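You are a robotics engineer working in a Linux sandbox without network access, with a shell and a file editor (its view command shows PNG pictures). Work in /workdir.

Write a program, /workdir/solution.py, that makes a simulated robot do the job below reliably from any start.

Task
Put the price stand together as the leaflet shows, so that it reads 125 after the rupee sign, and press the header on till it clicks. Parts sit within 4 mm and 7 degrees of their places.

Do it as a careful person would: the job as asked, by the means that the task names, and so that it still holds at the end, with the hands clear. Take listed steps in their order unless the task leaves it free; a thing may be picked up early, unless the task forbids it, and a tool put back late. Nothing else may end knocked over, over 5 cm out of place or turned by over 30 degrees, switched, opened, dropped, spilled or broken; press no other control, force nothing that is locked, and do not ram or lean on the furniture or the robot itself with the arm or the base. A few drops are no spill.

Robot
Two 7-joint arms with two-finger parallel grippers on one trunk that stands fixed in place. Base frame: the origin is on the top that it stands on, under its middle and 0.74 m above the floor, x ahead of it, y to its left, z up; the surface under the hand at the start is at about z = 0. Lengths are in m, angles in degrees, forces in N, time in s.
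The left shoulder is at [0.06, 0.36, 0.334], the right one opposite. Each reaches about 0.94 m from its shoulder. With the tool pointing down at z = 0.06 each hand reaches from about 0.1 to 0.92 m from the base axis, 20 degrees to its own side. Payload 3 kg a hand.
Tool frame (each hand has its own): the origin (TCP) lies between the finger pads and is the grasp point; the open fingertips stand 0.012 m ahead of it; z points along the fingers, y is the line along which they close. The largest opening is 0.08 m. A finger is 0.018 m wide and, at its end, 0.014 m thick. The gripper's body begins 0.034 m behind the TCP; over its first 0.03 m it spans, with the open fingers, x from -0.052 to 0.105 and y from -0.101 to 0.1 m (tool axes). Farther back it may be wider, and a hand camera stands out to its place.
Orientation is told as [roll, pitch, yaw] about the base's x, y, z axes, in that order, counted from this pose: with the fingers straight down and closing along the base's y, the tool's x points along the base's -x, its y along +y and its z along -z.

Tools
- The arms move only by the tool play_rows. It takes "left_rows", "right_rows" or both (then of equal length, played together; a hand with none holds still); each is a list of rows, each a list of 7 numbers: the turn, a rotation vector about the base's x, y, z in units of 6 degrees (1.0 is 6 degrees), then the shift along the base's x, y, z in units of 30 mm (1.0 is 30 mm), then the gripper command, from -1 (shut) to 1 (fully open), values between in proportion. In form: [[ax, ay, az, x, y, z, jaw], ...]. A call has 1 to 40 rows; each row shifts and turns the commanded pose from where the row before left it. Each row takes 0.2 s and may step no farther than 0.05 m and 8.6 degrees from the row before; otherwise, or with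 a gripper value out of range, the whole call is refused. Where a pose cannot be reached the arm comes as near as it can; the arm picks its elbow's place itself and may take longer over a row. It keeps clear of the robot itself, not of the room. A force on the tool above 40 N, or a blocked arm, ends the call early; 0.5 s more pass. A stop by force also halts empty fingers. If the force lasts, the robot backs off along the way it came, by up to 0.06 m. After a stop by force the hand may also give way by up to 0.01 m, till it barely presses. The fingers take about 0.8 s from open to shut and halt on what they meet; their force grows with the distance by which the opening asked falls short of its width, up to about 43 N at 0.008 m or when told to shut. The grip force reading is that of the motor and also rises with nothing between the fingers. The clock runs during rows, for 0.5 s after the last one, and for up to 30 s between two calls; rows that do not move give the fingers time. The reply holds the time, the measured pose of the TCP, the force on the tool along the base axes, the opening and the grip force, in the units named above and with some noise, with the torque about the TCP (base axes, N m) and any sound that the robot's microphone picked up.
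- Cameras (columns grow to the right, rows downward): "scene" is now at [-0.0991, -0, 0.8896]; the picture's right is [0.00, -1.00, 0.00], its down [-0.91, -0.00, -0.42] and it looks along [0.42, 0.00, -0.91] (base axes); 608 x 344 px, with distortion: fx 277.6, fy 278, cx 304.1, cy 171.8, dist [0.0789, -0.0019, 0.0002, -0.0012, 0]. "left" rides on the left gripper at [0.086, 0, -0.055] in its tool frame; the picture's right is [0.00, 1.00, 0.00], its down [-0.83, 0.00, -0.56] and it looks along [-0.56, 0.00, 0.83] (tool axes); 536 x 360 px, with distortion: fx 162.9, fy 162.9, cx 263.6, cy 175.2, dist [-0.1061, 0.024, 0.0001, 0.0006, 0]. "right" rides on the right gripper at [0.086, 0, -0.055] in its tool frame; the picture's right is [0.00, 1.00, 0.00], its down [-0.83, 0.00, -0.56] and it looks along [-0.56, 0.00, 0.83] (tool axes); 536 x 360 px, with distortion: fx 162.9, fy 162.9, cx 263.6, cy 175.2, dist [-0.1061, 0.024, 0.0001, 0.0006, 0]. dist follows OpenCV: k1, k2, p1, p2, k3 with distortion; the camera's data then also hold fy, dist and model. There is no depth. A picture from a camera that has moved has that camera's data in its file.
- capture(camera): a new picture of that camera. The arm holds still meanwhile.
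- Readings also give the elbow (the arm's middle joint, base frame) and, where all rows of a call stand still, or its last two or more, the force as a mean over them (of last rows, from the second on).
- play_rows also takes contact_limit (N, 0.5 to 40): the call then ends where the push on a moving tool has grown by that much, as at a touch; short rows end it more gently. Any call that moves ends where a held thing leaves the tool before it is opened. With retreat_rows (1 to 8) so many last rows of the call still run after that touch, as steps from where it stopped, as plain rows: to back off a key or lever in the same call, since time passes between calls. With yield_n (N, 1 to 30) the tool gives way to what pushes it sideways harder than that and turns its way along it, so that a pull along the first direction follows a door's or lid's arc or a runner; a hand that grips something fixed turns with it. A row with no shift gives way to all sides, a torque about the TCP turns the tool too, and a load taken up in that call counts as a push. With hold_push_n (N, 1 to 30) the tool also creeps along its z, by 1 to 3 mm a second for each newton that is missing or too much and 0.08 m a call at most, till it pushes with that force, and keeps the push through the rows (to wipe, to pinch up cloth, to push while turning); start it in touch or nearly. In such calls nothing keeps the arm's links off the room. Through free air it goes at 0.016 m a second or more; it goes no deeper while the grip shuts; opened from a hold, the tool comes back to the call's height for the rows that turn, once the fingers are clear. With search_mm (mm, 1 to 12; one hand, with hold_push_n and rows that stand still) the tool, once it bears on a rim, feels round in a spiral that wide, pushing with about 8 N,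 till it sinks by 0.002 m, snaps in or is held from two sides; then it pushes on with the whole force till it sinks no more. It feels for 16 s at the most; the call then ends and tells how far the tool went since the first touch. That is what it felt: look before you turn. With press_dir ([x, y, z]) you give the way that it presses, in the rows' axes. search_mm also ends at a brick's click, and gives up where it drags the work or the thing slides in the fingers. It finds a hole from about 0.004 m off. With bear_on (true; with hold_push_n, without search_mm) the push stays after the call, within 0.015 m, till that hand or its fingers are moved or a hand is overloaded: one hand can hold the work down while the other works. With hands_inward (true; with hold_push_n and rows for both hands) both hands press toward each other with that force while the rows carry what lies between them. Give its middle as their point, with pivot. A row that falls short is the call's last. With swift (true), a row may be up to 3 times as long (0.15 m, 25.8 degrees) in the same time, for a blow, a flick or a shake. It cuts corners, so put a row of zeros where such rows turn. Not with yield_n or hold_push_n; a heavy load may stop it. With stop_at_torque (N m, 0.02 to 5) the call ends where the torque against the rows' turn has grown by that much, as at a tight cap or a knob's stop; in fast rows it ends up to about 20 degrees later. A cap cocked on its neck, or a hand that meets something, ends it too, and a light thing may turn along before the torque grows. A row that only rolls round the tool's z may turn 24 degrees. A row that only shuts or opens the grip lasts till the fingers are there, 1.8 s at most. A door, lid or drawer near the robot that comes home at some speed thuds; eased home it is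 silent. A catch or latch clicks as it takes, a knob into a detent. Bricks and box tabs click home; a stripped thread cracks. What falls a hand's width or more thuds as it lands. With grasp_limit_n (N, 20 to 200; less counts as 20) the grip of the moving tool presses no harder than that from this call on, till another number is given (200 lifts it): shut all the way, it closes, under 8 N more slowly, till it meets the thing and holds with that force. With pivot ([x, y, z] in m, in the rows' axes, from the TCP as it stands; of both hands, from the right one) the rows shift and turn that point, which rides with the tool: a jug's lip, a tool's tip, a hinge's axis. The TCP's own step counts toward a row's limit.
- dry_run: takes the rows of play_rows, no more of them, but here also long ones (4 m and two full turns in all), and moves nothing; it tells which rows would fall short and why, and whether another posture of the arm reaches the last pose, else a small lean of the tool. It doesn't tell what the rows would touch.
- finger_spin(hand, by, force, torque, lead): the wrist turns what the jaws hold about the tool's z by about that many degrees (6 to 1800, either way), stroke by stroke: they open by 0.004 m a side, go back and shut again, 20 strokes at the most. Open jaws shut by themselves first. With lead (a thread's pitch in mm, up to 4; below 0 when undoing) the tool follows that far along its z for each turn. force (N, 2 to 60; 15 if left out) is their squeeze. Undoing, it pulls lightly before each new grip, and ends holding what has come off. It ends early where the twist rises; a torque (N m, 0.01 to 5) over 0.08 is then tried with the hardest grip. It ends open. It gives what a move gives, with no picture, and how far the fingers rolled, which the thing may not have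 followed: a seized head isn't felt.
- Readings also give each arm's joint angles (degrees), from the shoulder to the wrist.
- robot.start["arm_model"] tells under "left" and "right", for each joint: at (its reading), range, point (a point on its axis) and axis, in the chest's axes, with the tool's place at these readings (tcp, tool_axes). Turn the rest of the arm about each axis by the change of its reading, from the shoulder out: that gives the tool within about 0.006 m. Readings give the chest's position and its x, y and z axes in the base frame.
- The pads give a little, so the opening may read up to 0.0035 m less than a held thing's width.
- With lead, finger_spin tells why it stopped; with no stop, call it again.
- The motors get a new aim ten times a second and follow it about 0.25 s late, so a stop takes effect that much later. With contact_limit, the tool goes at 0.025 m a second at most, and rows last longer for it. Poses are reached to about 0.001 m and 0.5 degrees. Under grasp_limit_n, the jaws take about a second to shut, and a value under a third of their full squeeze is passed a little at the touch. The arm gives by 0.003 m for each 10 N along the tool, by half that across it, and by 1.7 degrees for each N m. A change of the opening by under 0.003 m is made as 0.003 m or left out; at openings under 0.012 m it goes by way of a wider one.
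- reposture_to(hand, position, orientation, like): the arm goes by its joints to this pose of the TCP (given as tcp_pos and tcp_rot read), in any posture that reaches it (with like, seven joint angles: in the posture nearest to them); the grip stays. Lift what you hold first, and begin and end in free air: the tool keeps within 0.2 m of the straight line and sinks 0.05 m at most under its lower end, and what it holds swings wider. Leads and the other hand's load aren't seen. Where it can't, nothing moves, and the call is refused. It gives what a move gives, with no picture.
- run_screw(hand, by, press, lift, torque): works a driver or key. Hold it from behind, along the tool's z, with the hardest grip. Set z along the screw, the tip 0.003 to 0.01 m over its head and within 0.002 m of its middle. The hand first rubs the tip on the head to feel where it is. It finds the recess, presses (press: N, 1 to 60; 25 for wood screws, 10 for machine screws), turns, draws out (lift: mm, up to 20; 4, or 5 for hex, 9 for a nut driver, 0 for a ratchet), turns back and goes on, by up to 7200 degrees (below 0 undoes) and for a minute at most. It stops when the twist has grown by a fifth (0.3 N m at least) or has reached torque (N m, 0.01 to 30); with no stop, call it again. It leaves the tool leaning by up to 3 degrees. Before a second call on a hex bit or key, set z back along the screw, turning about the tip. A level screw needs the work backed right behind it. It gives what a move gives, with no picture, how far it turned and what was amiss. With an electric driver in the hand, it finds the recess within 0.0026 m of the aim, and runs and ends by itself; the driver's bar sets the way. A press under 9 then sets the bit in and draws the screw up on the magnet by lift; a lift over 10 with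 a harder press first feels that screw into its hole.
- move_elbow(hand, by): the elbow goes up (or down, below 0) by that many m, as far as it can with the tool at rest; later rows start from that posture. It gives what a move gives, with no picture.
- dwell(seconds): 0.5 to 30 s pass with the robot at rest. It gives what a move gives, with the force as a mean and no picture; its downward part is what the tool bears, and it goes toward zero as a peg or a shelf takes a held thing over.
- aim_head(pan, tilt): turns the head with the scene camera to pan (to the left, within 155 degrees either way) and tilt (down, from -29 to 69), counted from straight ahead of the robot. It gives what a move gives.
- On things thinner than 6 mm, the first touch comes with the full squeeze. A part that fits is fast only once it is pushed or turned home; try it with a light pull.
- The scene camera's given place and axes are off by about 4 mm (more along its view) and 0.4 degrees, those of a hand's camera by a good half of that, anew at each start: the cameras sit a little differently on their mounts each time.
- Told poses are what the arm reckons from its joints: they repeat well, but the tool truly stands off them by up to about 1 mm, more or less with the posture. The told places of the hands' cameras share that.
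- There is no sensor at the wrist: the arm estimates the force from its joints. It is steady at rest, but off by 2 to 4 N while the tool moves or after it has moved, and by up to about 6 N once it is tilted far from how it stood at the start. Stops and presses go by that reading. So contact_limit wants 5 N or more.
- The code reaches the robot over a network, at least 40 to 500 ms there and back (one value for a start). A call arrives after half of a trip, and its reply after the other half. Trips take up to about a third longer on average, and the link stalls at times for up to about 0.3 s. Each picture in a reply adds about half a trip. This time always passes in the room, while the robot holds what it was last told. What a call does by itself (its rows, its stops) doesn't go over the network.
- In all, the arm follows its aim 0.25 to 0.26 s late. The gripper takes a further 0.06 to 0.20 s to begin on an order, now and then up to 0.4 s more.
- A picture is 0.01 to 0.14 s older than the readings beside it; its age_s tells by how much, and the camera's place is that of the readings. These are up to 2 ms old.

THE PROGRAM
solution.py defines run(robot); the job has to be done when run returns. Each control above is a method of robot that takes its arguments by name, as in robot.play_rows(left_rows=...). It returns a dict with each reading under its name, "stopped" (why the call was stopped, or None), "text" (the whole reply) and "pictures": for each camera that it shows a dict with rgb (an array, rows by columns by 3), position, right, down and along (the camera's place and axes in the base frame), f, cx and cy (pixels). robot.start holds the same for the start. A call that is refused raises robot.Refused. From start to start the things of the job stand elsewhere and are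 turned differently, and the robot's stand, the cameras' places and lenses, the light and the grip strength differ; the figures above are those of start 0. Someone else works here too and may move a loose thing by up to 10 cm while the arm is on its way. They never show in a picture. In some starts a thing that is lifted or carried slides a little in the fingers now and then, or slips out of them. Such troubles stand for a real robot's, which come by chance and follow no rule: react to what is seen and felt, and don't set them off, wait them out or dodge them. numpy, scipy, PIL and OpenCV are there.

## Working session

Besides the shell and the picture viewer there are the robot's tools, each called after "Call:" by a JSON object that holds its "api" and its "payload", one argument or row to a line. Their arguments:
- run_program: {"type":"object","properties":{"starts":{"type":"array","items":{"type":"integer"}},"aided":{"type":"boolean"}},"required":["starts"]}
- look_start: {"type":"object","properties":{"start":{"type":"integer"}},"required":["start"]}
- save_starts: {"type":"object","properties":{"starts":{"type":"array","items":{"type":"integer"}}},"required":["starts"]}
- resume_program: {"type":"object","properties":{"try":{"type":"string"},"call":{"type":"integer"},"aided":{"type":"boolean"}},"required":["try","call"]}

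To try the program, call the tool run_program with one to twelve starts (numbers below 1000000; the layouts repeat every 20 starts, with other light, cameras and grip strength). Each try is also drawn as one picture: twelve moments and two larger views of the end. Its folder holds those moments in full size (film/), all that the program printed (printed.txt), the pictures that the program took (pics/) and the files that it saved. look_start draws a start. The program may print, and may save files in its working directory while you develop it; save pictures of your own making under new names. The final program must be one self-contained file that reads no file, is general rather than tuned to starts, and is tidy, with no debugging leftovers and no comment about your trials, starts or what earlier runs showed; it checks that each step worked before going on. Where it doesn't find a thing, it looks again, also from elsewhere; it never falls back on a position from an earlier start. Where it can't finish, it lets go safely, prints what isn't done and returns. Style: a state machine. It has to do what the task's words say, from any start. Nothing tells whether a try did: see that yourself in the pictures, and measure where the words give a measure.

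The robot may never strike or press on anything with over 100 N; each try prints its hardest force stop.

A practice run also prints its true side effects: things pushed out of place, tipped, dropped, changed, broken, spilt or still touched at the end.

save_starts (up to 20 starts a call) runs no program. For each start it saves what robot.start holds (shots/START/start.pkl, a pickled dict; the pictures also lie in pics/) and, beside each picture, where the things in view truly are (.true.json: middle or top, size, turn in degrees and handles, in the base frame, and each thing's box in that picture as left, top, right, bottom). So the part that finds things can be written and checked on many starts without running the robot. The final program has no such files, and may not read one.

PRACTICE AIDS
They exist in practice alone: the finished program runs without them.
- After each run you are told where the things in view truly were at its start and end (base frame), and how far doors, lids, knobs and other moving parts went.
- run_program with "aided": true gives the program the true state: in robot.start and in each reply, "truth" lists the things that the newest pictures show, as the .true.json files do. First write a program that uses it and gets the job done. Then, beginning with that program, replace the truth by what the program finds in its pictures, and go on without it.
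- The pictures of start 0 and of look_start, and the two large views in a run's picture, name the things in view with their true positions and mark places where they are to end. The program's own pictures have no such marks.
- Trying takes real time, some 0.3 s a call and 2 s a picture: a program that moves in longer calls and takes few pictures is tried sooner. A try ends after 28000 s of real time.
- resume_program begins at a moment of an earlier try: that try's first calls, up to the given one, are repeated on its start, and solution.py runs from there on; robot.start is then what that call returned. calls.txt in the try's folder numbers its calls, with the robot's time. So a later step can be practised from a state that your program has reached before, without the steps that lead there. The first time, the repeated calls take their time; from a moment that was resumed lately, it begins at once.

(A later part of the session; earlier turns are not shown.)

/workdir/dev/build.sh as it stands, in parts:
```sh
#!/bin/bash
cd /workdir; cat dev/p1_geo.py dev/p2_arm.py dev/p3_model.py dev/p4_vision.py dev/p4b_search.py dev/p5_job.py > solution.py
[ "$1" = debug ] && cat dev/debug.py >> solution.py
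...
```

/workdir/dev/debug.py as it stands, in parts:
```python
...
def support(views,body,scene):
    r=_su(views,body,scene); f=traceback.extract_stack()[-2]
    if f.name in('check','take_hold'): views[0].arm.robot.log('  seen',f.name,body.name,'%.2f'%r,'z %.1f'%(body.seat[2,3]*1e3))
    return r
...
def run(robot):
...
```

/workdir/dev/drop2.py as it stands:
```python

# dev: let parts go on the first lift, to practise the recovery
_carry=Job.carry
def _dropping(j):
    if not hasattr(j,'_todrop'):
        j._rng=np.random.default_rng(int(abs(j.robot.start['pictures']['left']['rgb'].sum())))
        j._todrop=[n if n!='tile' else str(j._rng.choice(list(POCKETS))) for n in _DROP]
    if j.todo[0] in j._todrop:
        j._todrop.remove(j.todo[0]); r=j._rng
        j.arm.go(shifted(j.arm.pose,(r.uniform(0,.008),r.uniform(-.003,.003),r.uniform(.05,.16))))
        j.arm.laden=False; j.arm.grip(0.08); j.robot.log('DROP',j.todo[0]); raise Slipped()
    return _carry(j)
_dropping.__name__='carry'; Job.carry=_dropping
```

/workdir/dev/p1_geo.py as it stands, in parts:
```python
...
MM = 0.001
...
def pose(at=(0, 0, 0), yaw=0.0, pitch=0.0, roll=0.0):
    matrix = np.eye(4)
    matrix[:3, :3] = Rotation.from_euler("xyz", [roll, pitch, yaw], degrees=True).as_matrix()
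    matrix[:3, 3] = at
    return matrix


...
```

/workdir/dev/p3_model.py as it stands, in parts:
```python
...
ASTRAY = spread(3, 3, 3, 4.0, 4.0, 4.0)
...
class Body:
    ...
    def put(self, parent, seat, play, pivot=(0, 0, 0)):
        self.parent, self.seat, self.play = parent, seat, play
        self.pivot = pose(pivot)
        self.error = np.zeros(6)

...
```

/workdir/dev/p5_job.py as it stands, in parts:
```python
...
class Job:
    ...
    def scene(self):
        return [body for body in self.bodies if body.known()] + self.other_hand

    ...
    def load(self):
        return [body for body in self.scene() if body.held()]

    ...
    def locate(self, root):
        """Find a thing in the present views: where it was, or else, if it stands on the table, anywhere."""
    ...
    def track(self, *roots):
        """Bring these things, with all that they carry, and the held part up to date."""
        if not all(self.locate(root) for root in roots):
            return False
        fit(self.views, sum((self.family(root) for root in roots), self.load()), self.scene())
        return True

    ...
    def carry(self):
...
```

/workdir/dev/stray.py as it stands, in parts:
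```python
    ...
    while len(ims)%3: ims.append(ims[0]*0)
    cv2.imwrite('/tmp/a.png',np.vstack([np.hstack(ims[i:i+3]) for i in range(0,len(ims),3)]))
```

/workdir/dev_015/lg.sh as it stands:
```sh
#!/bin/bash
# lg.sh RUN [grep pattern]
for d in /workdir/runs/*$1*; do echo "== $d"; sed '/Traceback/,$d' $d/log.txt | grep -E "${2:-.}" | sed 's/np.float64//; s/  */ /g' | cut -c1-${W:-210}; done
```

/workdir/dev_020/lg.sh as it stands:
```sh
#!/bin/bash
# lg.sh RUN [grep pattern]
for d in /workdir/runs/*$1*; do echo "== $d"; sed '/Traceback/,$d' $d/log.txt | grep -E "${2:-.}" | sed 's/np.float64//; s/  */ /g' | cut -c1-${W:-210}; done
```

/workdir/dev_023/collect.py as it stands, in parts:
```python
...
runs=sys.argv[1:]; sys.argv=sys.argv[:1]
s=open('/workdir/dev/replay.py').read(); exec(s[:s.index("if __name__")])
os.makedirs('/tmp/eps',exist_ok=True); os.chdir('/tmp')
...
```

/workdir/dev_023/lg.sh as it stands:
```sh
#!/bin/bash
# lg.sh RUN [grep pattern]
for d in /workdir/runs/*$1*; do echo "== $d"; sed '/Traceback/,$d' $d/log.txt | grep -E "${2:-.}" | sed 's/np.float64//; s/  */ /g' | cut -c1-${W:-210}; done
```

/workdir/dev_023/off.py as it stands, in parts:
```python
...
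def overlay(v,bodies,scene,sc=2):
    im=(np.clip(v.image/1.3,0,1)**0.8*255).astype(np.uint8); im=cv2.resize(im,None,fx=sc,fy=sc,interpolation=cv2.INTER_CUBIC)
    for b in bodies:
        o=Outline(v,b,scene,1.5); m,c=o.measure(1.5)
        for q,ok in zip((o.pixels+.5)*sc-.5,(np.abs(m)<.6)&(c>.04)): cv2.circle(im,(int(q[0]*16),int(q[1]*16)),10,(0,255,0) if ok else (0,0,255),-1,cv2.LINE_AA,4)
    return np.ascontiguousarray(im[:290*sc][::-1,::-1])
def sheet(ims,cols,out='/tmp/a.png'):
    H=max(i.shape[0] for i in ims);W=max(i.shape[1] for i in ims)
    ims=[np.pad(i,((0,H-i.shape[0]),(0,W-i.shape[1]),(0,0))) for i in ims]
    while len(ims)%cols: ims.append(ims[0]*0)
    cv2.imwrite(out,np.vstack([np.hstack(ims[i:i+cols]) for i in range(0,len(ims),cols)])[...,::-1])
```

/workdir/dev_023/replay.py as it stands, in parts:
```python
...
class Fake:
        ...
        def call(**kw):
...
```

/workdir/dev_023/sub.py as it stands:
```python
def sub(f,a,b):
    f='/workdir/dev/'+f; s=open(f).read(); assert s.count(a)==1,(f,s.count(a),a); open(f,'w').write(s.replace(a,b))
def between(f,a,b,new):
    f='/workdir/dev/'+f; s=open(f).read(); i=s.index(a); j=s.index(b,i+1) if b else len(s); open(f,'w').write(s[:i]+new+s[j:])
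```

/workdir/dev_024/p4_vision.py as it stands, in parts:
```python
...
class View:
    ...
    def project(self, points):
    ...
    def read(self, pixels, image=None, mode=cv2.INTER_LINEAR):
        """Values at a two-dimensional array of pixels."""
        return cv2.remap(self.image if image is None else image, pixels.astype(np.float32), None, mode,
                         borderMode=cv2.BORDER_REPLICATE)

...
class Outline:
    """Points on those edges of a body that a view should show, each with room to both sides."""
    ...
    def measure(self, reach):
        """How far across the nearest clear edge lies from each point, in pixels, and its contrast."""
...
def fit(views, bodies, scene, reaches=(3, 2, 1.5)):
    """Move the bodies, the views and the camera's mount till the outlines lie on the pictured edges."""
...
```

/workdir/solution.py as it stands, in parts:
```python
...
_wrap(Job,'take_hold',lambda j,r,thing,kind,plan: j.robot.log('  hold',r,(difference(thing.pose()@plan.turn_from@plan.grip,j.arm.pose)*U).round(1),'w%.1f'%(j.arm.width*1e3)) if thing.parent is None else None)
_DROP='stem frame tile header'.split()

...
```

```bash
cd /workdir; W=200 dev/lg.sh 025_start160 | awk '($1>=146&&$1<=165)||($1>=311&&$1<=345)'; ls runs/025_start160/pics | tr '\n' ' ' | cut -c1-300; cat dev/mont.py; cat dev/replay.py
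```

```text
148 219.4 trial parts holder 0.77 [279.1 277.6 -0.3]
148 219.4 track True 6 parts s0.80 T[-0.4 0.5 -8.2]/-0.3/t0
148 219.4 trial frame 0.68 [64.5 -0. 17.9]
148 219.4 found [343.6 285.3 54.9] tilt 0 up1 truth ([0.344, 0.285, 0.057], 0)
148 219.4 CHOOSE ['frame'] r 
149 219.4 plan r frame c0.2 [ 0. 0. 68.] y90 l0 0>0
149 219.4 PICK ['frame'] r 
151 242.7 trial frame 0.53 [346.1 285.5 15.4]
151 242.7 trial frame 0.32 [343.4 284.2 14.5]
151 242.7 track False 1 frame s0.49 T[-0.4 0.3 -2.1]/-0.1/t0
151 242.7 hold False [ 0.3 0.7 215.7 -0.1 -0.2 -0. ] w60.0
151 242.7 SEARCH ['frame'] r 
164 260.9 trial parts holder 0.79 [279.7 277.6 -0. ]
164 260.9 trial parts holder 0.79 [279.8 277.6 0.1]
164 260.9 track True 6 parts s0.79 T[-0.3 0.5 -8.4]/-0.3/t0
164 260.9 trial frame 0.75 [64.7 0.2 18. ]
164 260.9 found [343.7 285.2 56.8] tilt 0 up0 truth ([0.344, 0.285, 0.057], 0)
164 260.9 CHOOSE ['frame'] r 
165 260.9 plan r frame c0.2 [ 0. 0. 68.] y90 l0 0>0
165 260.9 PICK ['frame'] r 
311 494.2 track True 6 tile h s0.88 T[ 0.5 1.9 -1.1]/-0.1/t0
311 494.2 trial 1 0.27 [ 34.6 -64.1 30. ]
311 494.2 sign rupee [0. 0.]
311 494.2 sign 2 [0.22 0.32]
311 494.2 sign rupee [0.36 0.6 ]
311 494.2 sign rupee [0. 0.]
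311 494.2 found [ 249.6 -288.4 36.5] tilt 124 up0 truth ([0.249, -0.29, 0.038], 125)
311 494.2 CHOOSE ['1'] l 
312 494.2 plan l 1 c2.9 [12. -0. 12.] y180 l74 0>0
312 494.2 TAKE_UP ['1'] l 
314 504.1 trial 1 0.74 [ 277.5 -294.5 57.8]
314 504.1 trial 1 0.74 [ 277.5 -294.5 57.7]
314 504.1 track True 1 1 s0.74 T[ 1.1 1.9 -0.3]/-1.8/t125
318 507.9 track True 3 1 s0.94 T[ 0.4 2.2 -0.8]/0.9/t125
318 507.9 seen take_hold 1 0.93 z 57.3
319 509.4 grip 0.064 0.0636 F [-1.2 2. 1. ]
322 516.2 grip 0 0.0431 F [-1.5 -0.7 1.8]
322 516.2 hold True [ 0. -0.5 -5.5 0.1 0.3 -0.2] w43.1
329 538.0 TAKE_OVER ['1'] r 
334 543.2 trial 1 0.00 [380.5 54. 345.2]
334 543.2 trial 1 0.00 [381.1 53.3 343.3]
334 543.2 track False 2 1 s0.00 T[0.3 4.7 1.6]/-0.7/t11
334 543.2 sign 1 [0.42 0.81]
335 544.8 LAY_BACK ['1'] r 
342 567.0 grip 0.06 0.0601 F [-1.2 -1.1 0.8]
343 568.6 CHOOSE ['1'] l 
345 570.5 dry (row 7: the arm would meet the other arm; short by 0.086 m and 0.0 degrees
000_left.json 000_left.png 000_right.json 000_right.png 000_scene.json 000_scene.png 010_left.json 010_left.png 013_left.json 013_left.png 015_left.json 015_left.png 018_left.json 018_left.png 022_left.json 022_left.png 024_left.json 024_left.png 038_right.json 038_right.png 041_right.json 041_right
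import sys,pickle,cv2,numpy as np
# usage: mont.py run out scale cols names...
run,out,sc,cols=sys.argv[1],sys.argv[2],float(sys.argv[3]),int(sys.argv[4])
S=pickle.load(open(run+'/shots.pkl','rb'))
names=sys.argv[5:]
ims=[]
for s in S:
    if names and s['name'] not in names: continue
    im=s['pic']['rgb']
    if s['cam']!='scene': im=im[:300][::-1,::-1]
    im=np.clip(im.astype(float)*230/np.percentile(im,99.5),0,255).astype(np.uint8)
    im=cv2.resize(im,None,fx=sc,fy=sc,interpolation=cv2.INTER_CUBIC).copy()
    cv2.putText(im,s['name'],(5,18),0,0.6,(0,255,0),2)
    ims.append(im)
H=max(i.shape[0] for i in ims);W=max(i.shape[1] for i in ims)
ims=[np.pad(i,((0,H-i.shape[0]),(0,W-i.shape[1]),(0,0))) for i in ims]
while len(ims)%cols: ims.append(ims[0]*0)
cv2.imwrite(out,np.vstack([np.hstack(ims[i:i+cols]) for i in range(0,len(ims),cols)])[...,::-1])
"""replay.py RUN [calls at which to draw the fit ...]: feeds the recorded replies to the present code"""
import sys,os,pickle,glob
src=''.join(open(f'/workdir/dev/{f}.py').read() for f in('p1_geo','p2_arm','p3_model','p4_vision','p5_job','debug'))
open('/tmp/src.py','w').write(src); exec(compile(src,'/tmp/src.py','exec'))
o=open('/workdir/dev/off.py').read(); exec(o[o.index('def overlay'):])
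class Done(BaseException): pass
class Fake:
    replay=True
    class Refused(Exception): pass
    def __init__(s,run,stop=1e9):
        f=sorted(glob.glob(f'/workdir/runs/*{run}*/rec.pkl'))[-1]; s.pics=sorted(glob.glob(f[:-7]+'pics/*.png'),key=lambda n:int(os.path.basename(n).split('_')[0])); s.pics=[p for p in s.pics if not os.path.basename(p).startswith('000_')]
        d=pickle.load(open(f,'rb')); s.start=d['start']; s.calls=d['calls']; s.i=0; s.stop=stop
    def __getattr__(s,name):
        def call(**kw):
            if s.i>=min(len(s.calls),s.stop): raise Done
            j=s.i
            if name=='capture':
                while j<len(s.calls) and s.calls[j][0]!='capture': j+=1
                if j>=len(s.calls): raise Done
            elif s.calls[j][0]!=name:
                if name=='dry_run': return dict(text='every row is in reach')
                while s.calls[j][0]=='dry_run': j+=1
                if s.calls[j][0]!=name: return s.last
            s.i=j+1; r=s.calls[j][2]
            if isinstance(r,str): raise s.Refused(r)
            if name=='capture':
                k=sum(c[0]=='capture' for c in s.calls[:j]); rgb=cv2.imread(s.pics[k])[...,::-1].copy(); cam,p=list(r['pictures'].items())[0]
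                assert int(rgb.sum())==p['rgb'],(k,s.pics[k]); r=dict(r,pictures={cam:dict(p,rgb=rgb)})
            if 'left_width' in r: s.last=r
            return r
        return call
if __name__=='__main__':
    at=[int(a) for a in sys.argv[2:]]; F=Fake(sys.argv[1],max(at)+1 if at else 1e9); ims=[]; os.chdir('/tmp')
    def hook(job,roots):
        if F.i in at: ims.extend(overlay(v,job.scene(),job.scene())[:,270:-270] for v in job.views[-3:])
    _HOOK=hook
    try: run(F)
    except Done: pass
    if ims: sheet(ims,3)
```

```bash
cd /workdir; sed -i "s/'p4_vision','p5_job','debug'))/'p4_vision','p4b_search','p5_job','debug'))/" dev/replay.py; cat > dev/pics.py <<'E'
"""pics.py RUN call..: the pictures taken at or before these calls (call:count), upside down"""
import sys,glob,pickle,os,cv2,numpy as np
ims=[]
for a in sys.argv[1:]:
    if '_' in a:
        f=sorted(glob.glob(f'/workdir/runs/*{a}*/rec.pkl'))[-1]; calls=pickle.load(open(f,'rb'))['calls']
        P=[p for p in sorted(glob.glob(f[:-7]+'pics/*.png'),key=lambda n:int(os.path.basename(n).split('_')[0])) if not os.path.basename(p).startswith('000_')]
        idx=[i+1 for i,c in enumerate(calls) if c[0]=='capture']; continue
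    c,n=(list(map(int,a.split(':')))+[1])[:2]; k=sum(i<=c for i in idx)
    for j in range(k-n,k):
        im=cv2.imread(P[j])[:290][::-1,::-1]; im=np.clip(im*(230/np.percentile(im,99.5)),0,255).astype(np.uint8).copy(); cv2.putText(im,str(idx[j]),(5,18),0,.6,(0,255,0),2); ims.append(im)
while len(ims)%3: ims.append(ims[0]*0)
cv2.imwrite('/tmp/a.png',np.vstack([np.hstack(ims[i:i+3]) for i in range(0,len(ims),3)]))
E
python dev/pics.py 025_start160 334:2 148:3 151 025_start164 43 83:2
```

```text
(no output)
```

View /tmp/a.png

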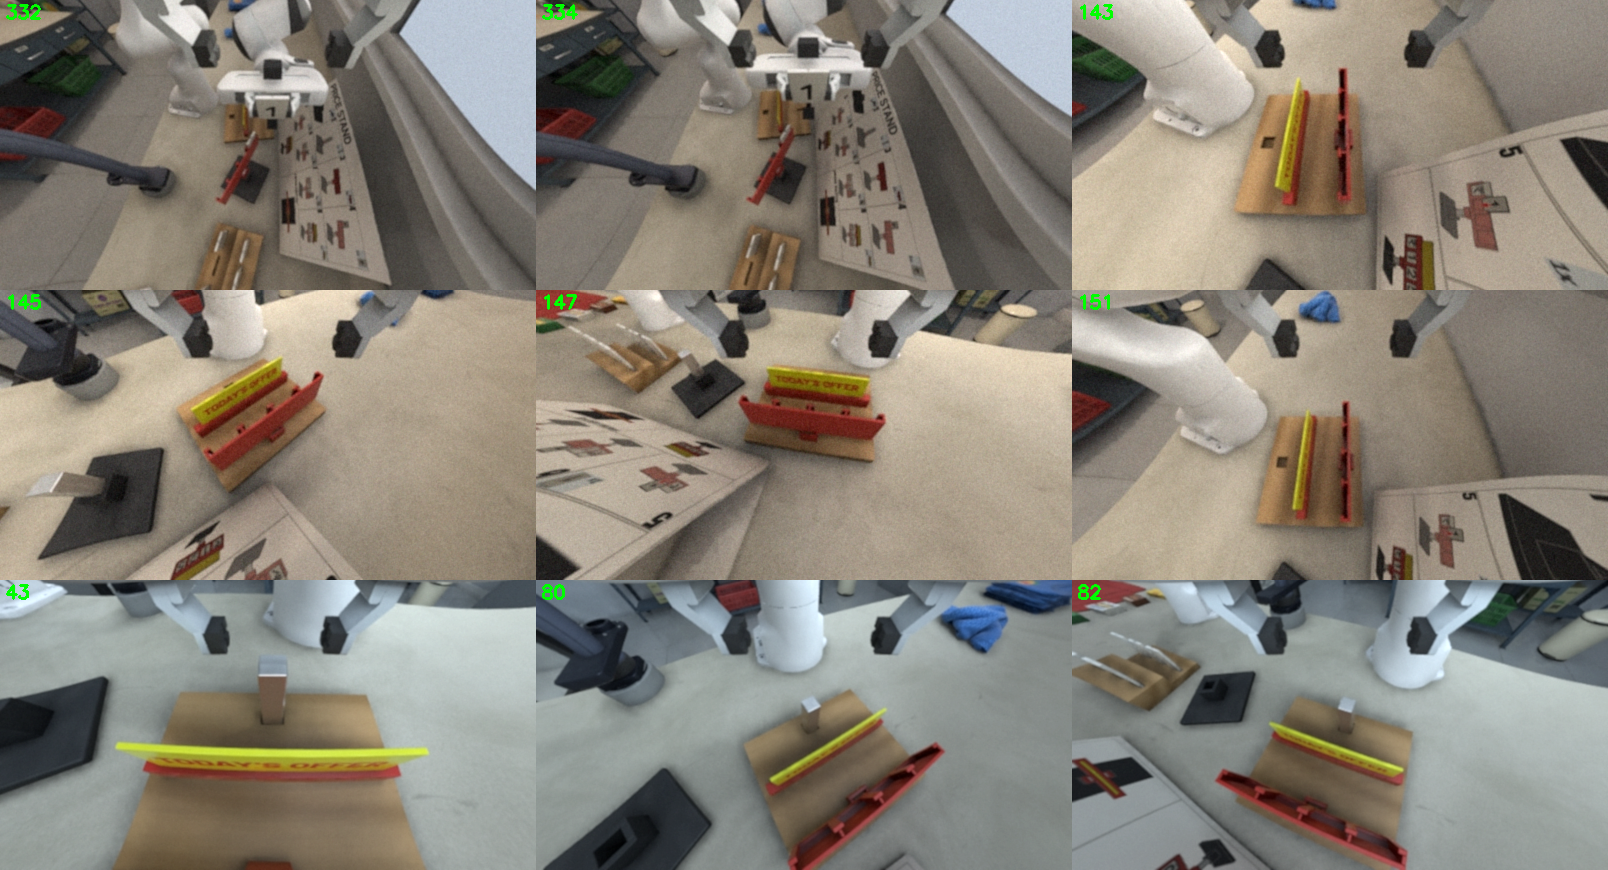

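```bash
cd /workdir; sed -n '/def overlay/,$p' dev/off.py; cat > /tmp/h.py <<'E'
import sys; sys.argv=['x']; __name__='m'
exec(open('/workdir/dev/replay.py').read())
_DROP='stem frame tile header'.split(); exec(open('/workdir/dev/drop2.py').read())
F=Fake('025_start160',149); os.chdir('/tmp'); ims=[]
def hook(job,roots):
    if F.i==148:
        part=job.part; part.put(*job.homes[part])
        for v in job.views:
            print((v.error*U).round(2),[(b.name,round(support([v],b,job.scene()),2)) for b in job.scene() if b.name in('frame','parts holder','header','foot')])
            ims.append(overlay(v,job.scene(),job.scene())[:,270:-270])
        print(job.arm.mount_error*U, np.sqrt(np.diag(job.arm.mount_doubt))*U); part.put(None,None,ASTRAY)
_HOOK=hook
try: run(F)
except Done: pass
sheet(ims,3)
E
python /tmp/h.py
```

```text
def overlay(v,bodies,scene,sc=2):
    im=(np.clip(v.image/1.3,0,1)**0.8*255).astype(np.uint8); im=cv2.resize(im,None,fx=sc,fy=sc,interpolation=cv2.INTER_CUBIC)
    for b in bodies:
        o=Outline(v,b,scene,1.5); m,c=o.measure(1.5)
        for q,ok in zip((o.pixels+.5)*sc-.5,(np.abs(m)<.6)&(c>.04)): cv2.circle(im,(int(q[0]*16),int(q[1]*16)),10,(0,255,0) if ok else (0,0,255),-1,cv2.LINE_AA,4)
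    return np.ascontiguousarray(im[:290*sc][::-1,::-1])
def sheet(ims,cols,out='/tmp/a.png'):
    H=max(i.shape[0] for i in ims);W=max(i.shape[1] for i in ims)
    ims=[np.pad(i,((0,H-i.shape[0]),(0,W-i.shape[1]),(0,0))) for i in ims]
    while len(ims)%cols: ims.append(ims[0]*0)
    cv2.imwrite(out,np.vstack([np.hstack(ims[i:i+cols]) for i in range(0,len(ims),cols)])[...,::-1])
[ 0.55  0.03 -0.    0.01  0.1  -0.02] [('foot', np.float64(0.46)), ('parts holder', np.float64(0.88)), ('frame', np.float64(0.45)), ('header', np.float64(0.82))]
[ 0.71 -0.15 -0.2   0.02  0.09 -0.01] [('foot', np.float64(0.49)), ('parts holder', np.float64(0.87)), ('frame', np.float64(0.57)), ('header', np.float64(0.81))]
[ 0.83  0.26 -0.22 -0.01  0.09  0.01] [('foot', np.float64(0.57)), ('parts holder', np.float64(0.89)), ('frame', np.float64(0.54)), ('header', np.float64(0.74))]
[ 0.29  0.19  0.04 -0.02  0.03 -0.02] [('foot', np.float64(0.5)), ('parts holder', np.float64(0.9)), ('frame', np.float64(0.78)), ('header', np.float64(0.95))]
[ 0.09  0.01 -0.   -0.    0.   -0.01] [('foot', np.float64(0.6)), ('parts holder', np.float64(0.94)), ('frame', np.float64(0.78)), ('header', np.float64(0.89))]
[ 0.1  -0.03  0.01  0.    0.01  0.01] [('foot', np.float64(0.53)), ('parts holder', np.float64(0.91)), ('frame', np.float64(0.76)), ('header', np.float64(0.88))]
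[ 0.03 -0.33  0.1  -0.08  0.19  0.07] [0.25 0.27 0.31 0.04 0.06 0.09]
```

View /tmp/a.png

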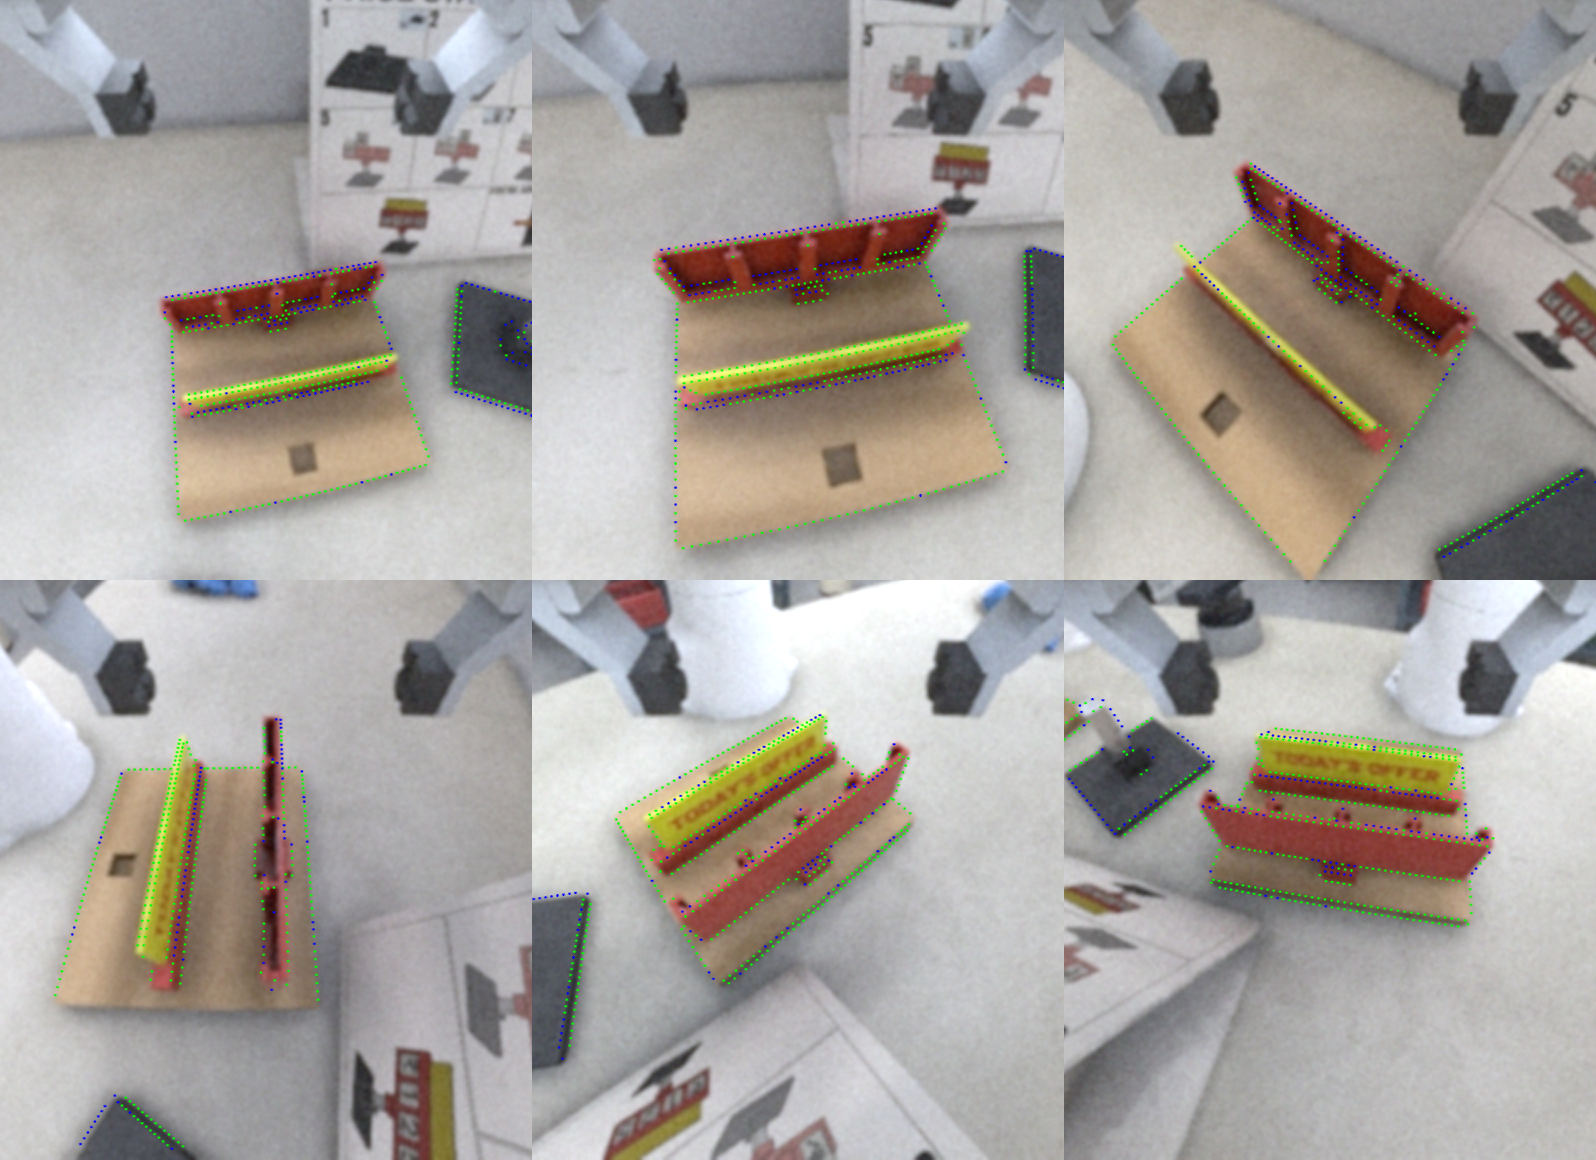

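```bash
cd /workdir; W=220 dev/lg.sh 025_start164 | awk '$1<=37' | grep -v sign; python dev/replay.py 025_start164 35 43 >/dev/null
```

```text
 0 0.0 BEGIN ['stem'] l 
 6 15.1 SURVEY ['stem'] l 
 14 27.2 trial foot 0.35 [-64. -1.3 -0.7]
 14 27.2 trial foot 0.58 [385.4 366.6 -0.2]
 14 27.2 trial tile holder 0.73 [311.6 293.3 -0.4]
 14 27.2 trial tile holder 0.45 [409.7 300.2 -0.7]
 14 27.2 track True 4 foot s0.98 T[-1.1 0.4 -0.3]/0.4/t0 ; tile h s0.94 T[-1.2 0.9 -0.8]/0.0/t0
 14 27.2 trial parts holder 0.22 [344. 223.7 0.4]
 14 27.2 CHOOSE ['stem'] l 
 14 27.2 READ_TILES ['stem'] l 
 19 39.5 track True 2 tile h s0.88 T[-1.2 1. -0.6]/-0.1/t0 ; stem s0.30 [0. 0. 0. 0. 0. 0.] T[-1.3 0.2 -0.7]/0.1/t0
 20 42.7 CHOOSE ['stem'] l 
 20 42.7 ARRANGE ['stem'] l 
 20 42.7 outlook [0.27 0.49 0.42 0.12 0.06 0.12 0.24]
 20 42.7 CHOOSE ['stem'] l 
 20 42.7 SWAP_ARMS ['stem'] l 
 27 64.6 SURVEY ['stem'] r 
 35 77.0 trial foot 0.72 [302.3 23.7 -0.3]
 35 77.0 trial parts holder 0.68 [327.9 307.7 -0.6]
 35 77.0 track True 4 foot s0.81 T[ 0.6 -4.3 -0.8]/1.3/t0 ; parts s0.68 T[-11.2 -3.2 -7.9]/1.6/t0 ; stem s0.34 [ 0.3 0.2 0.1 -0. 0.3 0.1] T[-10.4 -5.5 -0.2]/1.7/t0
 35 77.0 CHOOSE ['stem'] r 
 36 77.0 dry (row 16: the arm would meet the robot's body; short by 0.005 m and 0.0 degrees
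 37 77.0 plan r stem c0.4 [ 0. 0. 73.] y90 l0 90>0
 37 77.0 PICK ['stem'] r 
```

View /tmp/a.png

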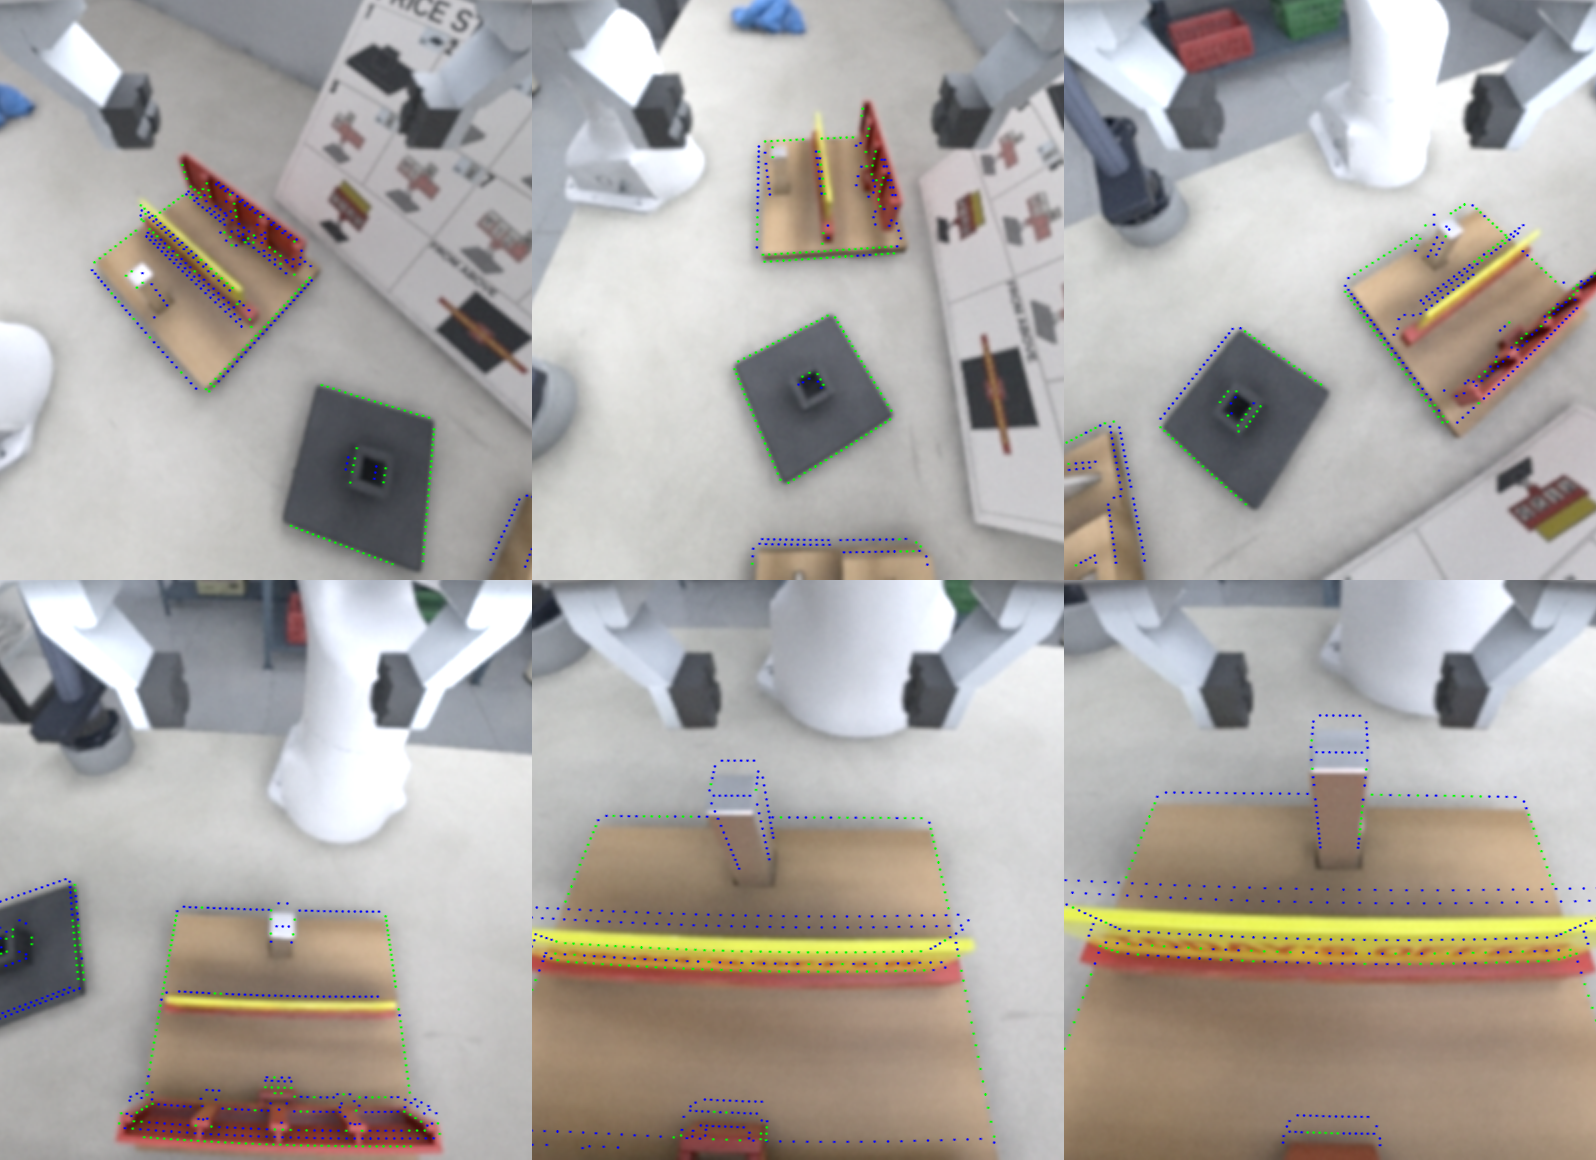

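```bash
cd /workdir; python - <<'E'
exec(open('/workdir/dev/sub.py').read())
f='p5_job.py'
sub(f,'''        if not all(self.locate(root) for root in roots):
            return False
        fit(self.views, sum(''','''        for root in roots:
            if not self.locate(root):
                return False
            if self.arm.mount_doubt[0, 0] > (1.5 * MM) ** 2:       # this camera's first use
                fit(self.views, [root], self.scene(), (6, 4, 2.5, 1.5))
        fit(self.views, sum(''')
E
python dev/replay.py 025_start164 35 43 >/dev/null; awk '$1>=14&&$1<=43' /tmp/log.txt | grep -E 'trial|track|seen' | sed 's/  */ /g' | cut -c1-200; grep -h 'INSERT' runs/025_start164/log.txt runs/023*/log.txt | grep stem | sed 's/.*mount//' | head -20
```

```text
 14 27.2 trial foot 0.35 [-64. -1.3 -0.7]
 14 27.2 trial foot 0.58 [385.4 366.6 -0.2]
 14 27.2 trial tile holder 0.55 [309.9 279.4 0.3]
 14 27.2 trial tile holder 0.53 [404. 295.6 -0.7]
 14 27.2 track True 4 foot s0.98 T[-1.1 0.4 -0.3]/0.4/t0 ; tile h s0.94 T[-1.2 1. -0.8]/0.1/t0
 14 27.2 trial parts holder 0.23 [344.3 225.2 0.3]
 19 39.5 track True 2 tile h s0.89 T[-1.1 1. -0.7]/-0.1/t0 ; stem s0.30 [0. 0. 0. 0. 0. 0.] T[-1.3 0.1 -0.7]/0.1/t0
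 35 77.0 trial foot 0.73 [302.2 23.7 -0.3]
 35 77.0 track True 4 foot s0.98 T[-0.1 -0.6 -0.7]/0.5/t0 ; parts s0.95 T[-0.3 -0.3 -8. ]/0.2/t0 ; stem s0.51 [ 0.1 0.3 0. -0. 0.3 0.1] T[ 0.1 -0.7 -0.5]/0.2/t0
 39 82.0 track True 1 parts s0.91 T[-0.1 0.1 -8. ]/0.1/t0 ; stem s0.53 [ 0.1 0.1 -0. 0. 0.1 0.1] T[ 0.2 -0.5 -0.5]/0.1/t0
 43 87.1 track True 3 parts s0.96 T[ 0.2 -0.4 -7.6]/0.1/t0 ; stem s0.45 [0. 0.2 0.1 0. 0.2 0.2] T[ 0.4 -0.9 0. ]/0.3/t0
 43 87.1 seen take_hold stem 0.41 z 6.0
 [ 1.35  2.    1.37 -0.24  0.19 -0.16]
 [-1.14 -0.32  0.06 -0.18  0.15  0.11]
 [ 2.36  2.8  -1.29 -0.06 -0.08  0.14]
 [ 1.01 -1.04  1.13 -0.05 -0.11  0.18]
 [-2.17 -0.35  3.05 -0.1  -0.07  0.24]
 [-0.03  0.3  -2.23 -0.12  0.33 -0.06]
 [ 1.23  0.39 -0.87 -0.15  0.33  0.14]
 [ 1.89  0.67  4.3  -0.08  0.26  0.03]
 [-0.69 -0.12  0.98 -0.01 -0.    0.03]
 [ 1.73  2.87  0.09 -0.27  0.17 -0.04]
```

```bash
cd /workdir; for k in 'take_hold stem' 'check stem' 'take_hold frame' 'check frame' 'take_hold header' 'check header' 'take_hold [125r]' 'check [125r]'; do echo -n "$k: "; grep -h "seen $k" runs/01[4-9]*/log.txt runs/02[0-4]*/log.txt | awk '{print $6}' | sort -n | head -22 | tr '\n' ' '; echo " n=$(grep -h "seen $k" runs/01[4-9]*/log.txt runs/02[0-4]*/log.txt | wc -l)"; done
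cat > /tmp/h.py <<'E'
import sys; sys.argv=['x']; __name__='m'
exec(open('/workdir/dev/replay.py').read())
F=Fake('025_start164',44); os.chdir('/tmp'); ims=[]
def hook(job,roots):
    if F.i==43:
        part=job.part
        for v in job.views:
            o=Outline(v,part,job.scene(),1.5); m,c=o.measure(1.5)
            print([(int(e),int((o.edge==e).sum()),int(o.bold[o.edge==e].mean()),round(float(np.median(m[o.edge==e])),1),round(float(np.median(c[o.edge==e])),2)) for e in np.unique(o.edge)])
            im=overlay(v,[part],job.scene(),5); p=v.project(carry(part.pose(),[0,0,.06]))*5; x,y=int(536*5-p[0]),int(290*5-p[1]); ims.append(im[max(0,y-250):y+250,x-200:x+200])
_HOOK=hook
try: run(F)
except Done: pass
sheet(ims,3)
E
python /tmp/h.py
```

```text
take_hold stem: 0.07 0.08 0.08 0.08 0.10 0.13 0.14 0.17 0.17 0.21 0.22 0.26 0.26 0.28 0.56 0.62 0.62 0.62 0.63 0.66 0.67 0.67  n=60
check stem: 0.74 0.75 0.76 0.76 0.76 0.76 0.78 0.78 0.79 0.79 0.79 0.80 0.80 0.81 0.81 0.82 0.82 0.82 0.82 0.83 0.84 0.84  n=35
take_hold frame: 0.19 0.19 0.20 0.21 0.22 0.22 0.25 0.45 0.87 0.87 0.90 0.90 0.90 0.91 0.91 0.91 0.92 0.92 0.92 0.92 0.92 0.92  n=50
check frame: 0.85 0.91 0.93 0.93 0.94 0.94 0.95 0.95 0.95 0.95 0.95 0.95 0.95 0.95 0.95 0.95 0.95 0.95 0.95 0.95 0.96 0.96  n=32
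take_hold header: 0.16 0.17 0.19 0.21 0.21 0.22 0.92 0.93 0.93 0.93 0.93 0.94 0.94 0.94 0.95 0.95 0.95 0.95 0.95 0.95 0.95 0.95  n=47
check header: 0.88 0.92 0.93 0.94 0.94 0.94 0.94 0.95 0.95 0.95 0.95 0.95 0.95 0.95 0.95 0.95 0.95 0.95 0.95 0.96 0.96 0.96  n=28
take_hold [125r]: 0.66 0.67 0.72 0.73 0.73 0.73 0.75 0.78 0.78 0.79 0.80 0.81 0.81 0.81 0.82 0.82 0.83 0.83 0.84 0.84 0.84 0.84  n=132
check [125r]: 0.67 0.67 0.72 0.72 0.73 0.73 0.74 0.74 0.75 0.76 0.76 0.76 0.76 0.76 0.76 0.76 0.76 0.76 0.77 0.77 0.77 0.77  n=116
[(2, 2, 1, 0.1, 0.26), (5, 3, 1, 0.1, 0.37), (6, 2, 1, 0.3, 0.11), (9, 3, 1, -0.1, 0.35), (10, 3, 0, -0.5, 0.5), (11, 2, 1, -0.4, 0.09)]
[(2, 6, 1, 0.6, 0.07), (3, 11, 1, -0.0, 0.05), (5, 5, 1, -0.1, 0.02), (6, 12, 1, 0.1, 0.03), (9, 4, 0, 0.5, 0.05), (10, 7, 0, -0.9, 0.49), (11, 9, 0, -0.0, 0.04)]
[(2, 8, 1, 0.9, 0.03), (5, 5, 1, -0.8, 0.07), (6, 14, 1, -0.2, 0.07), (9, 5, 1, 0.7, 0.07), (10, 9, 0, -0.7, 0.51), (11, 14, 1, 0.2, 0.07)]
```

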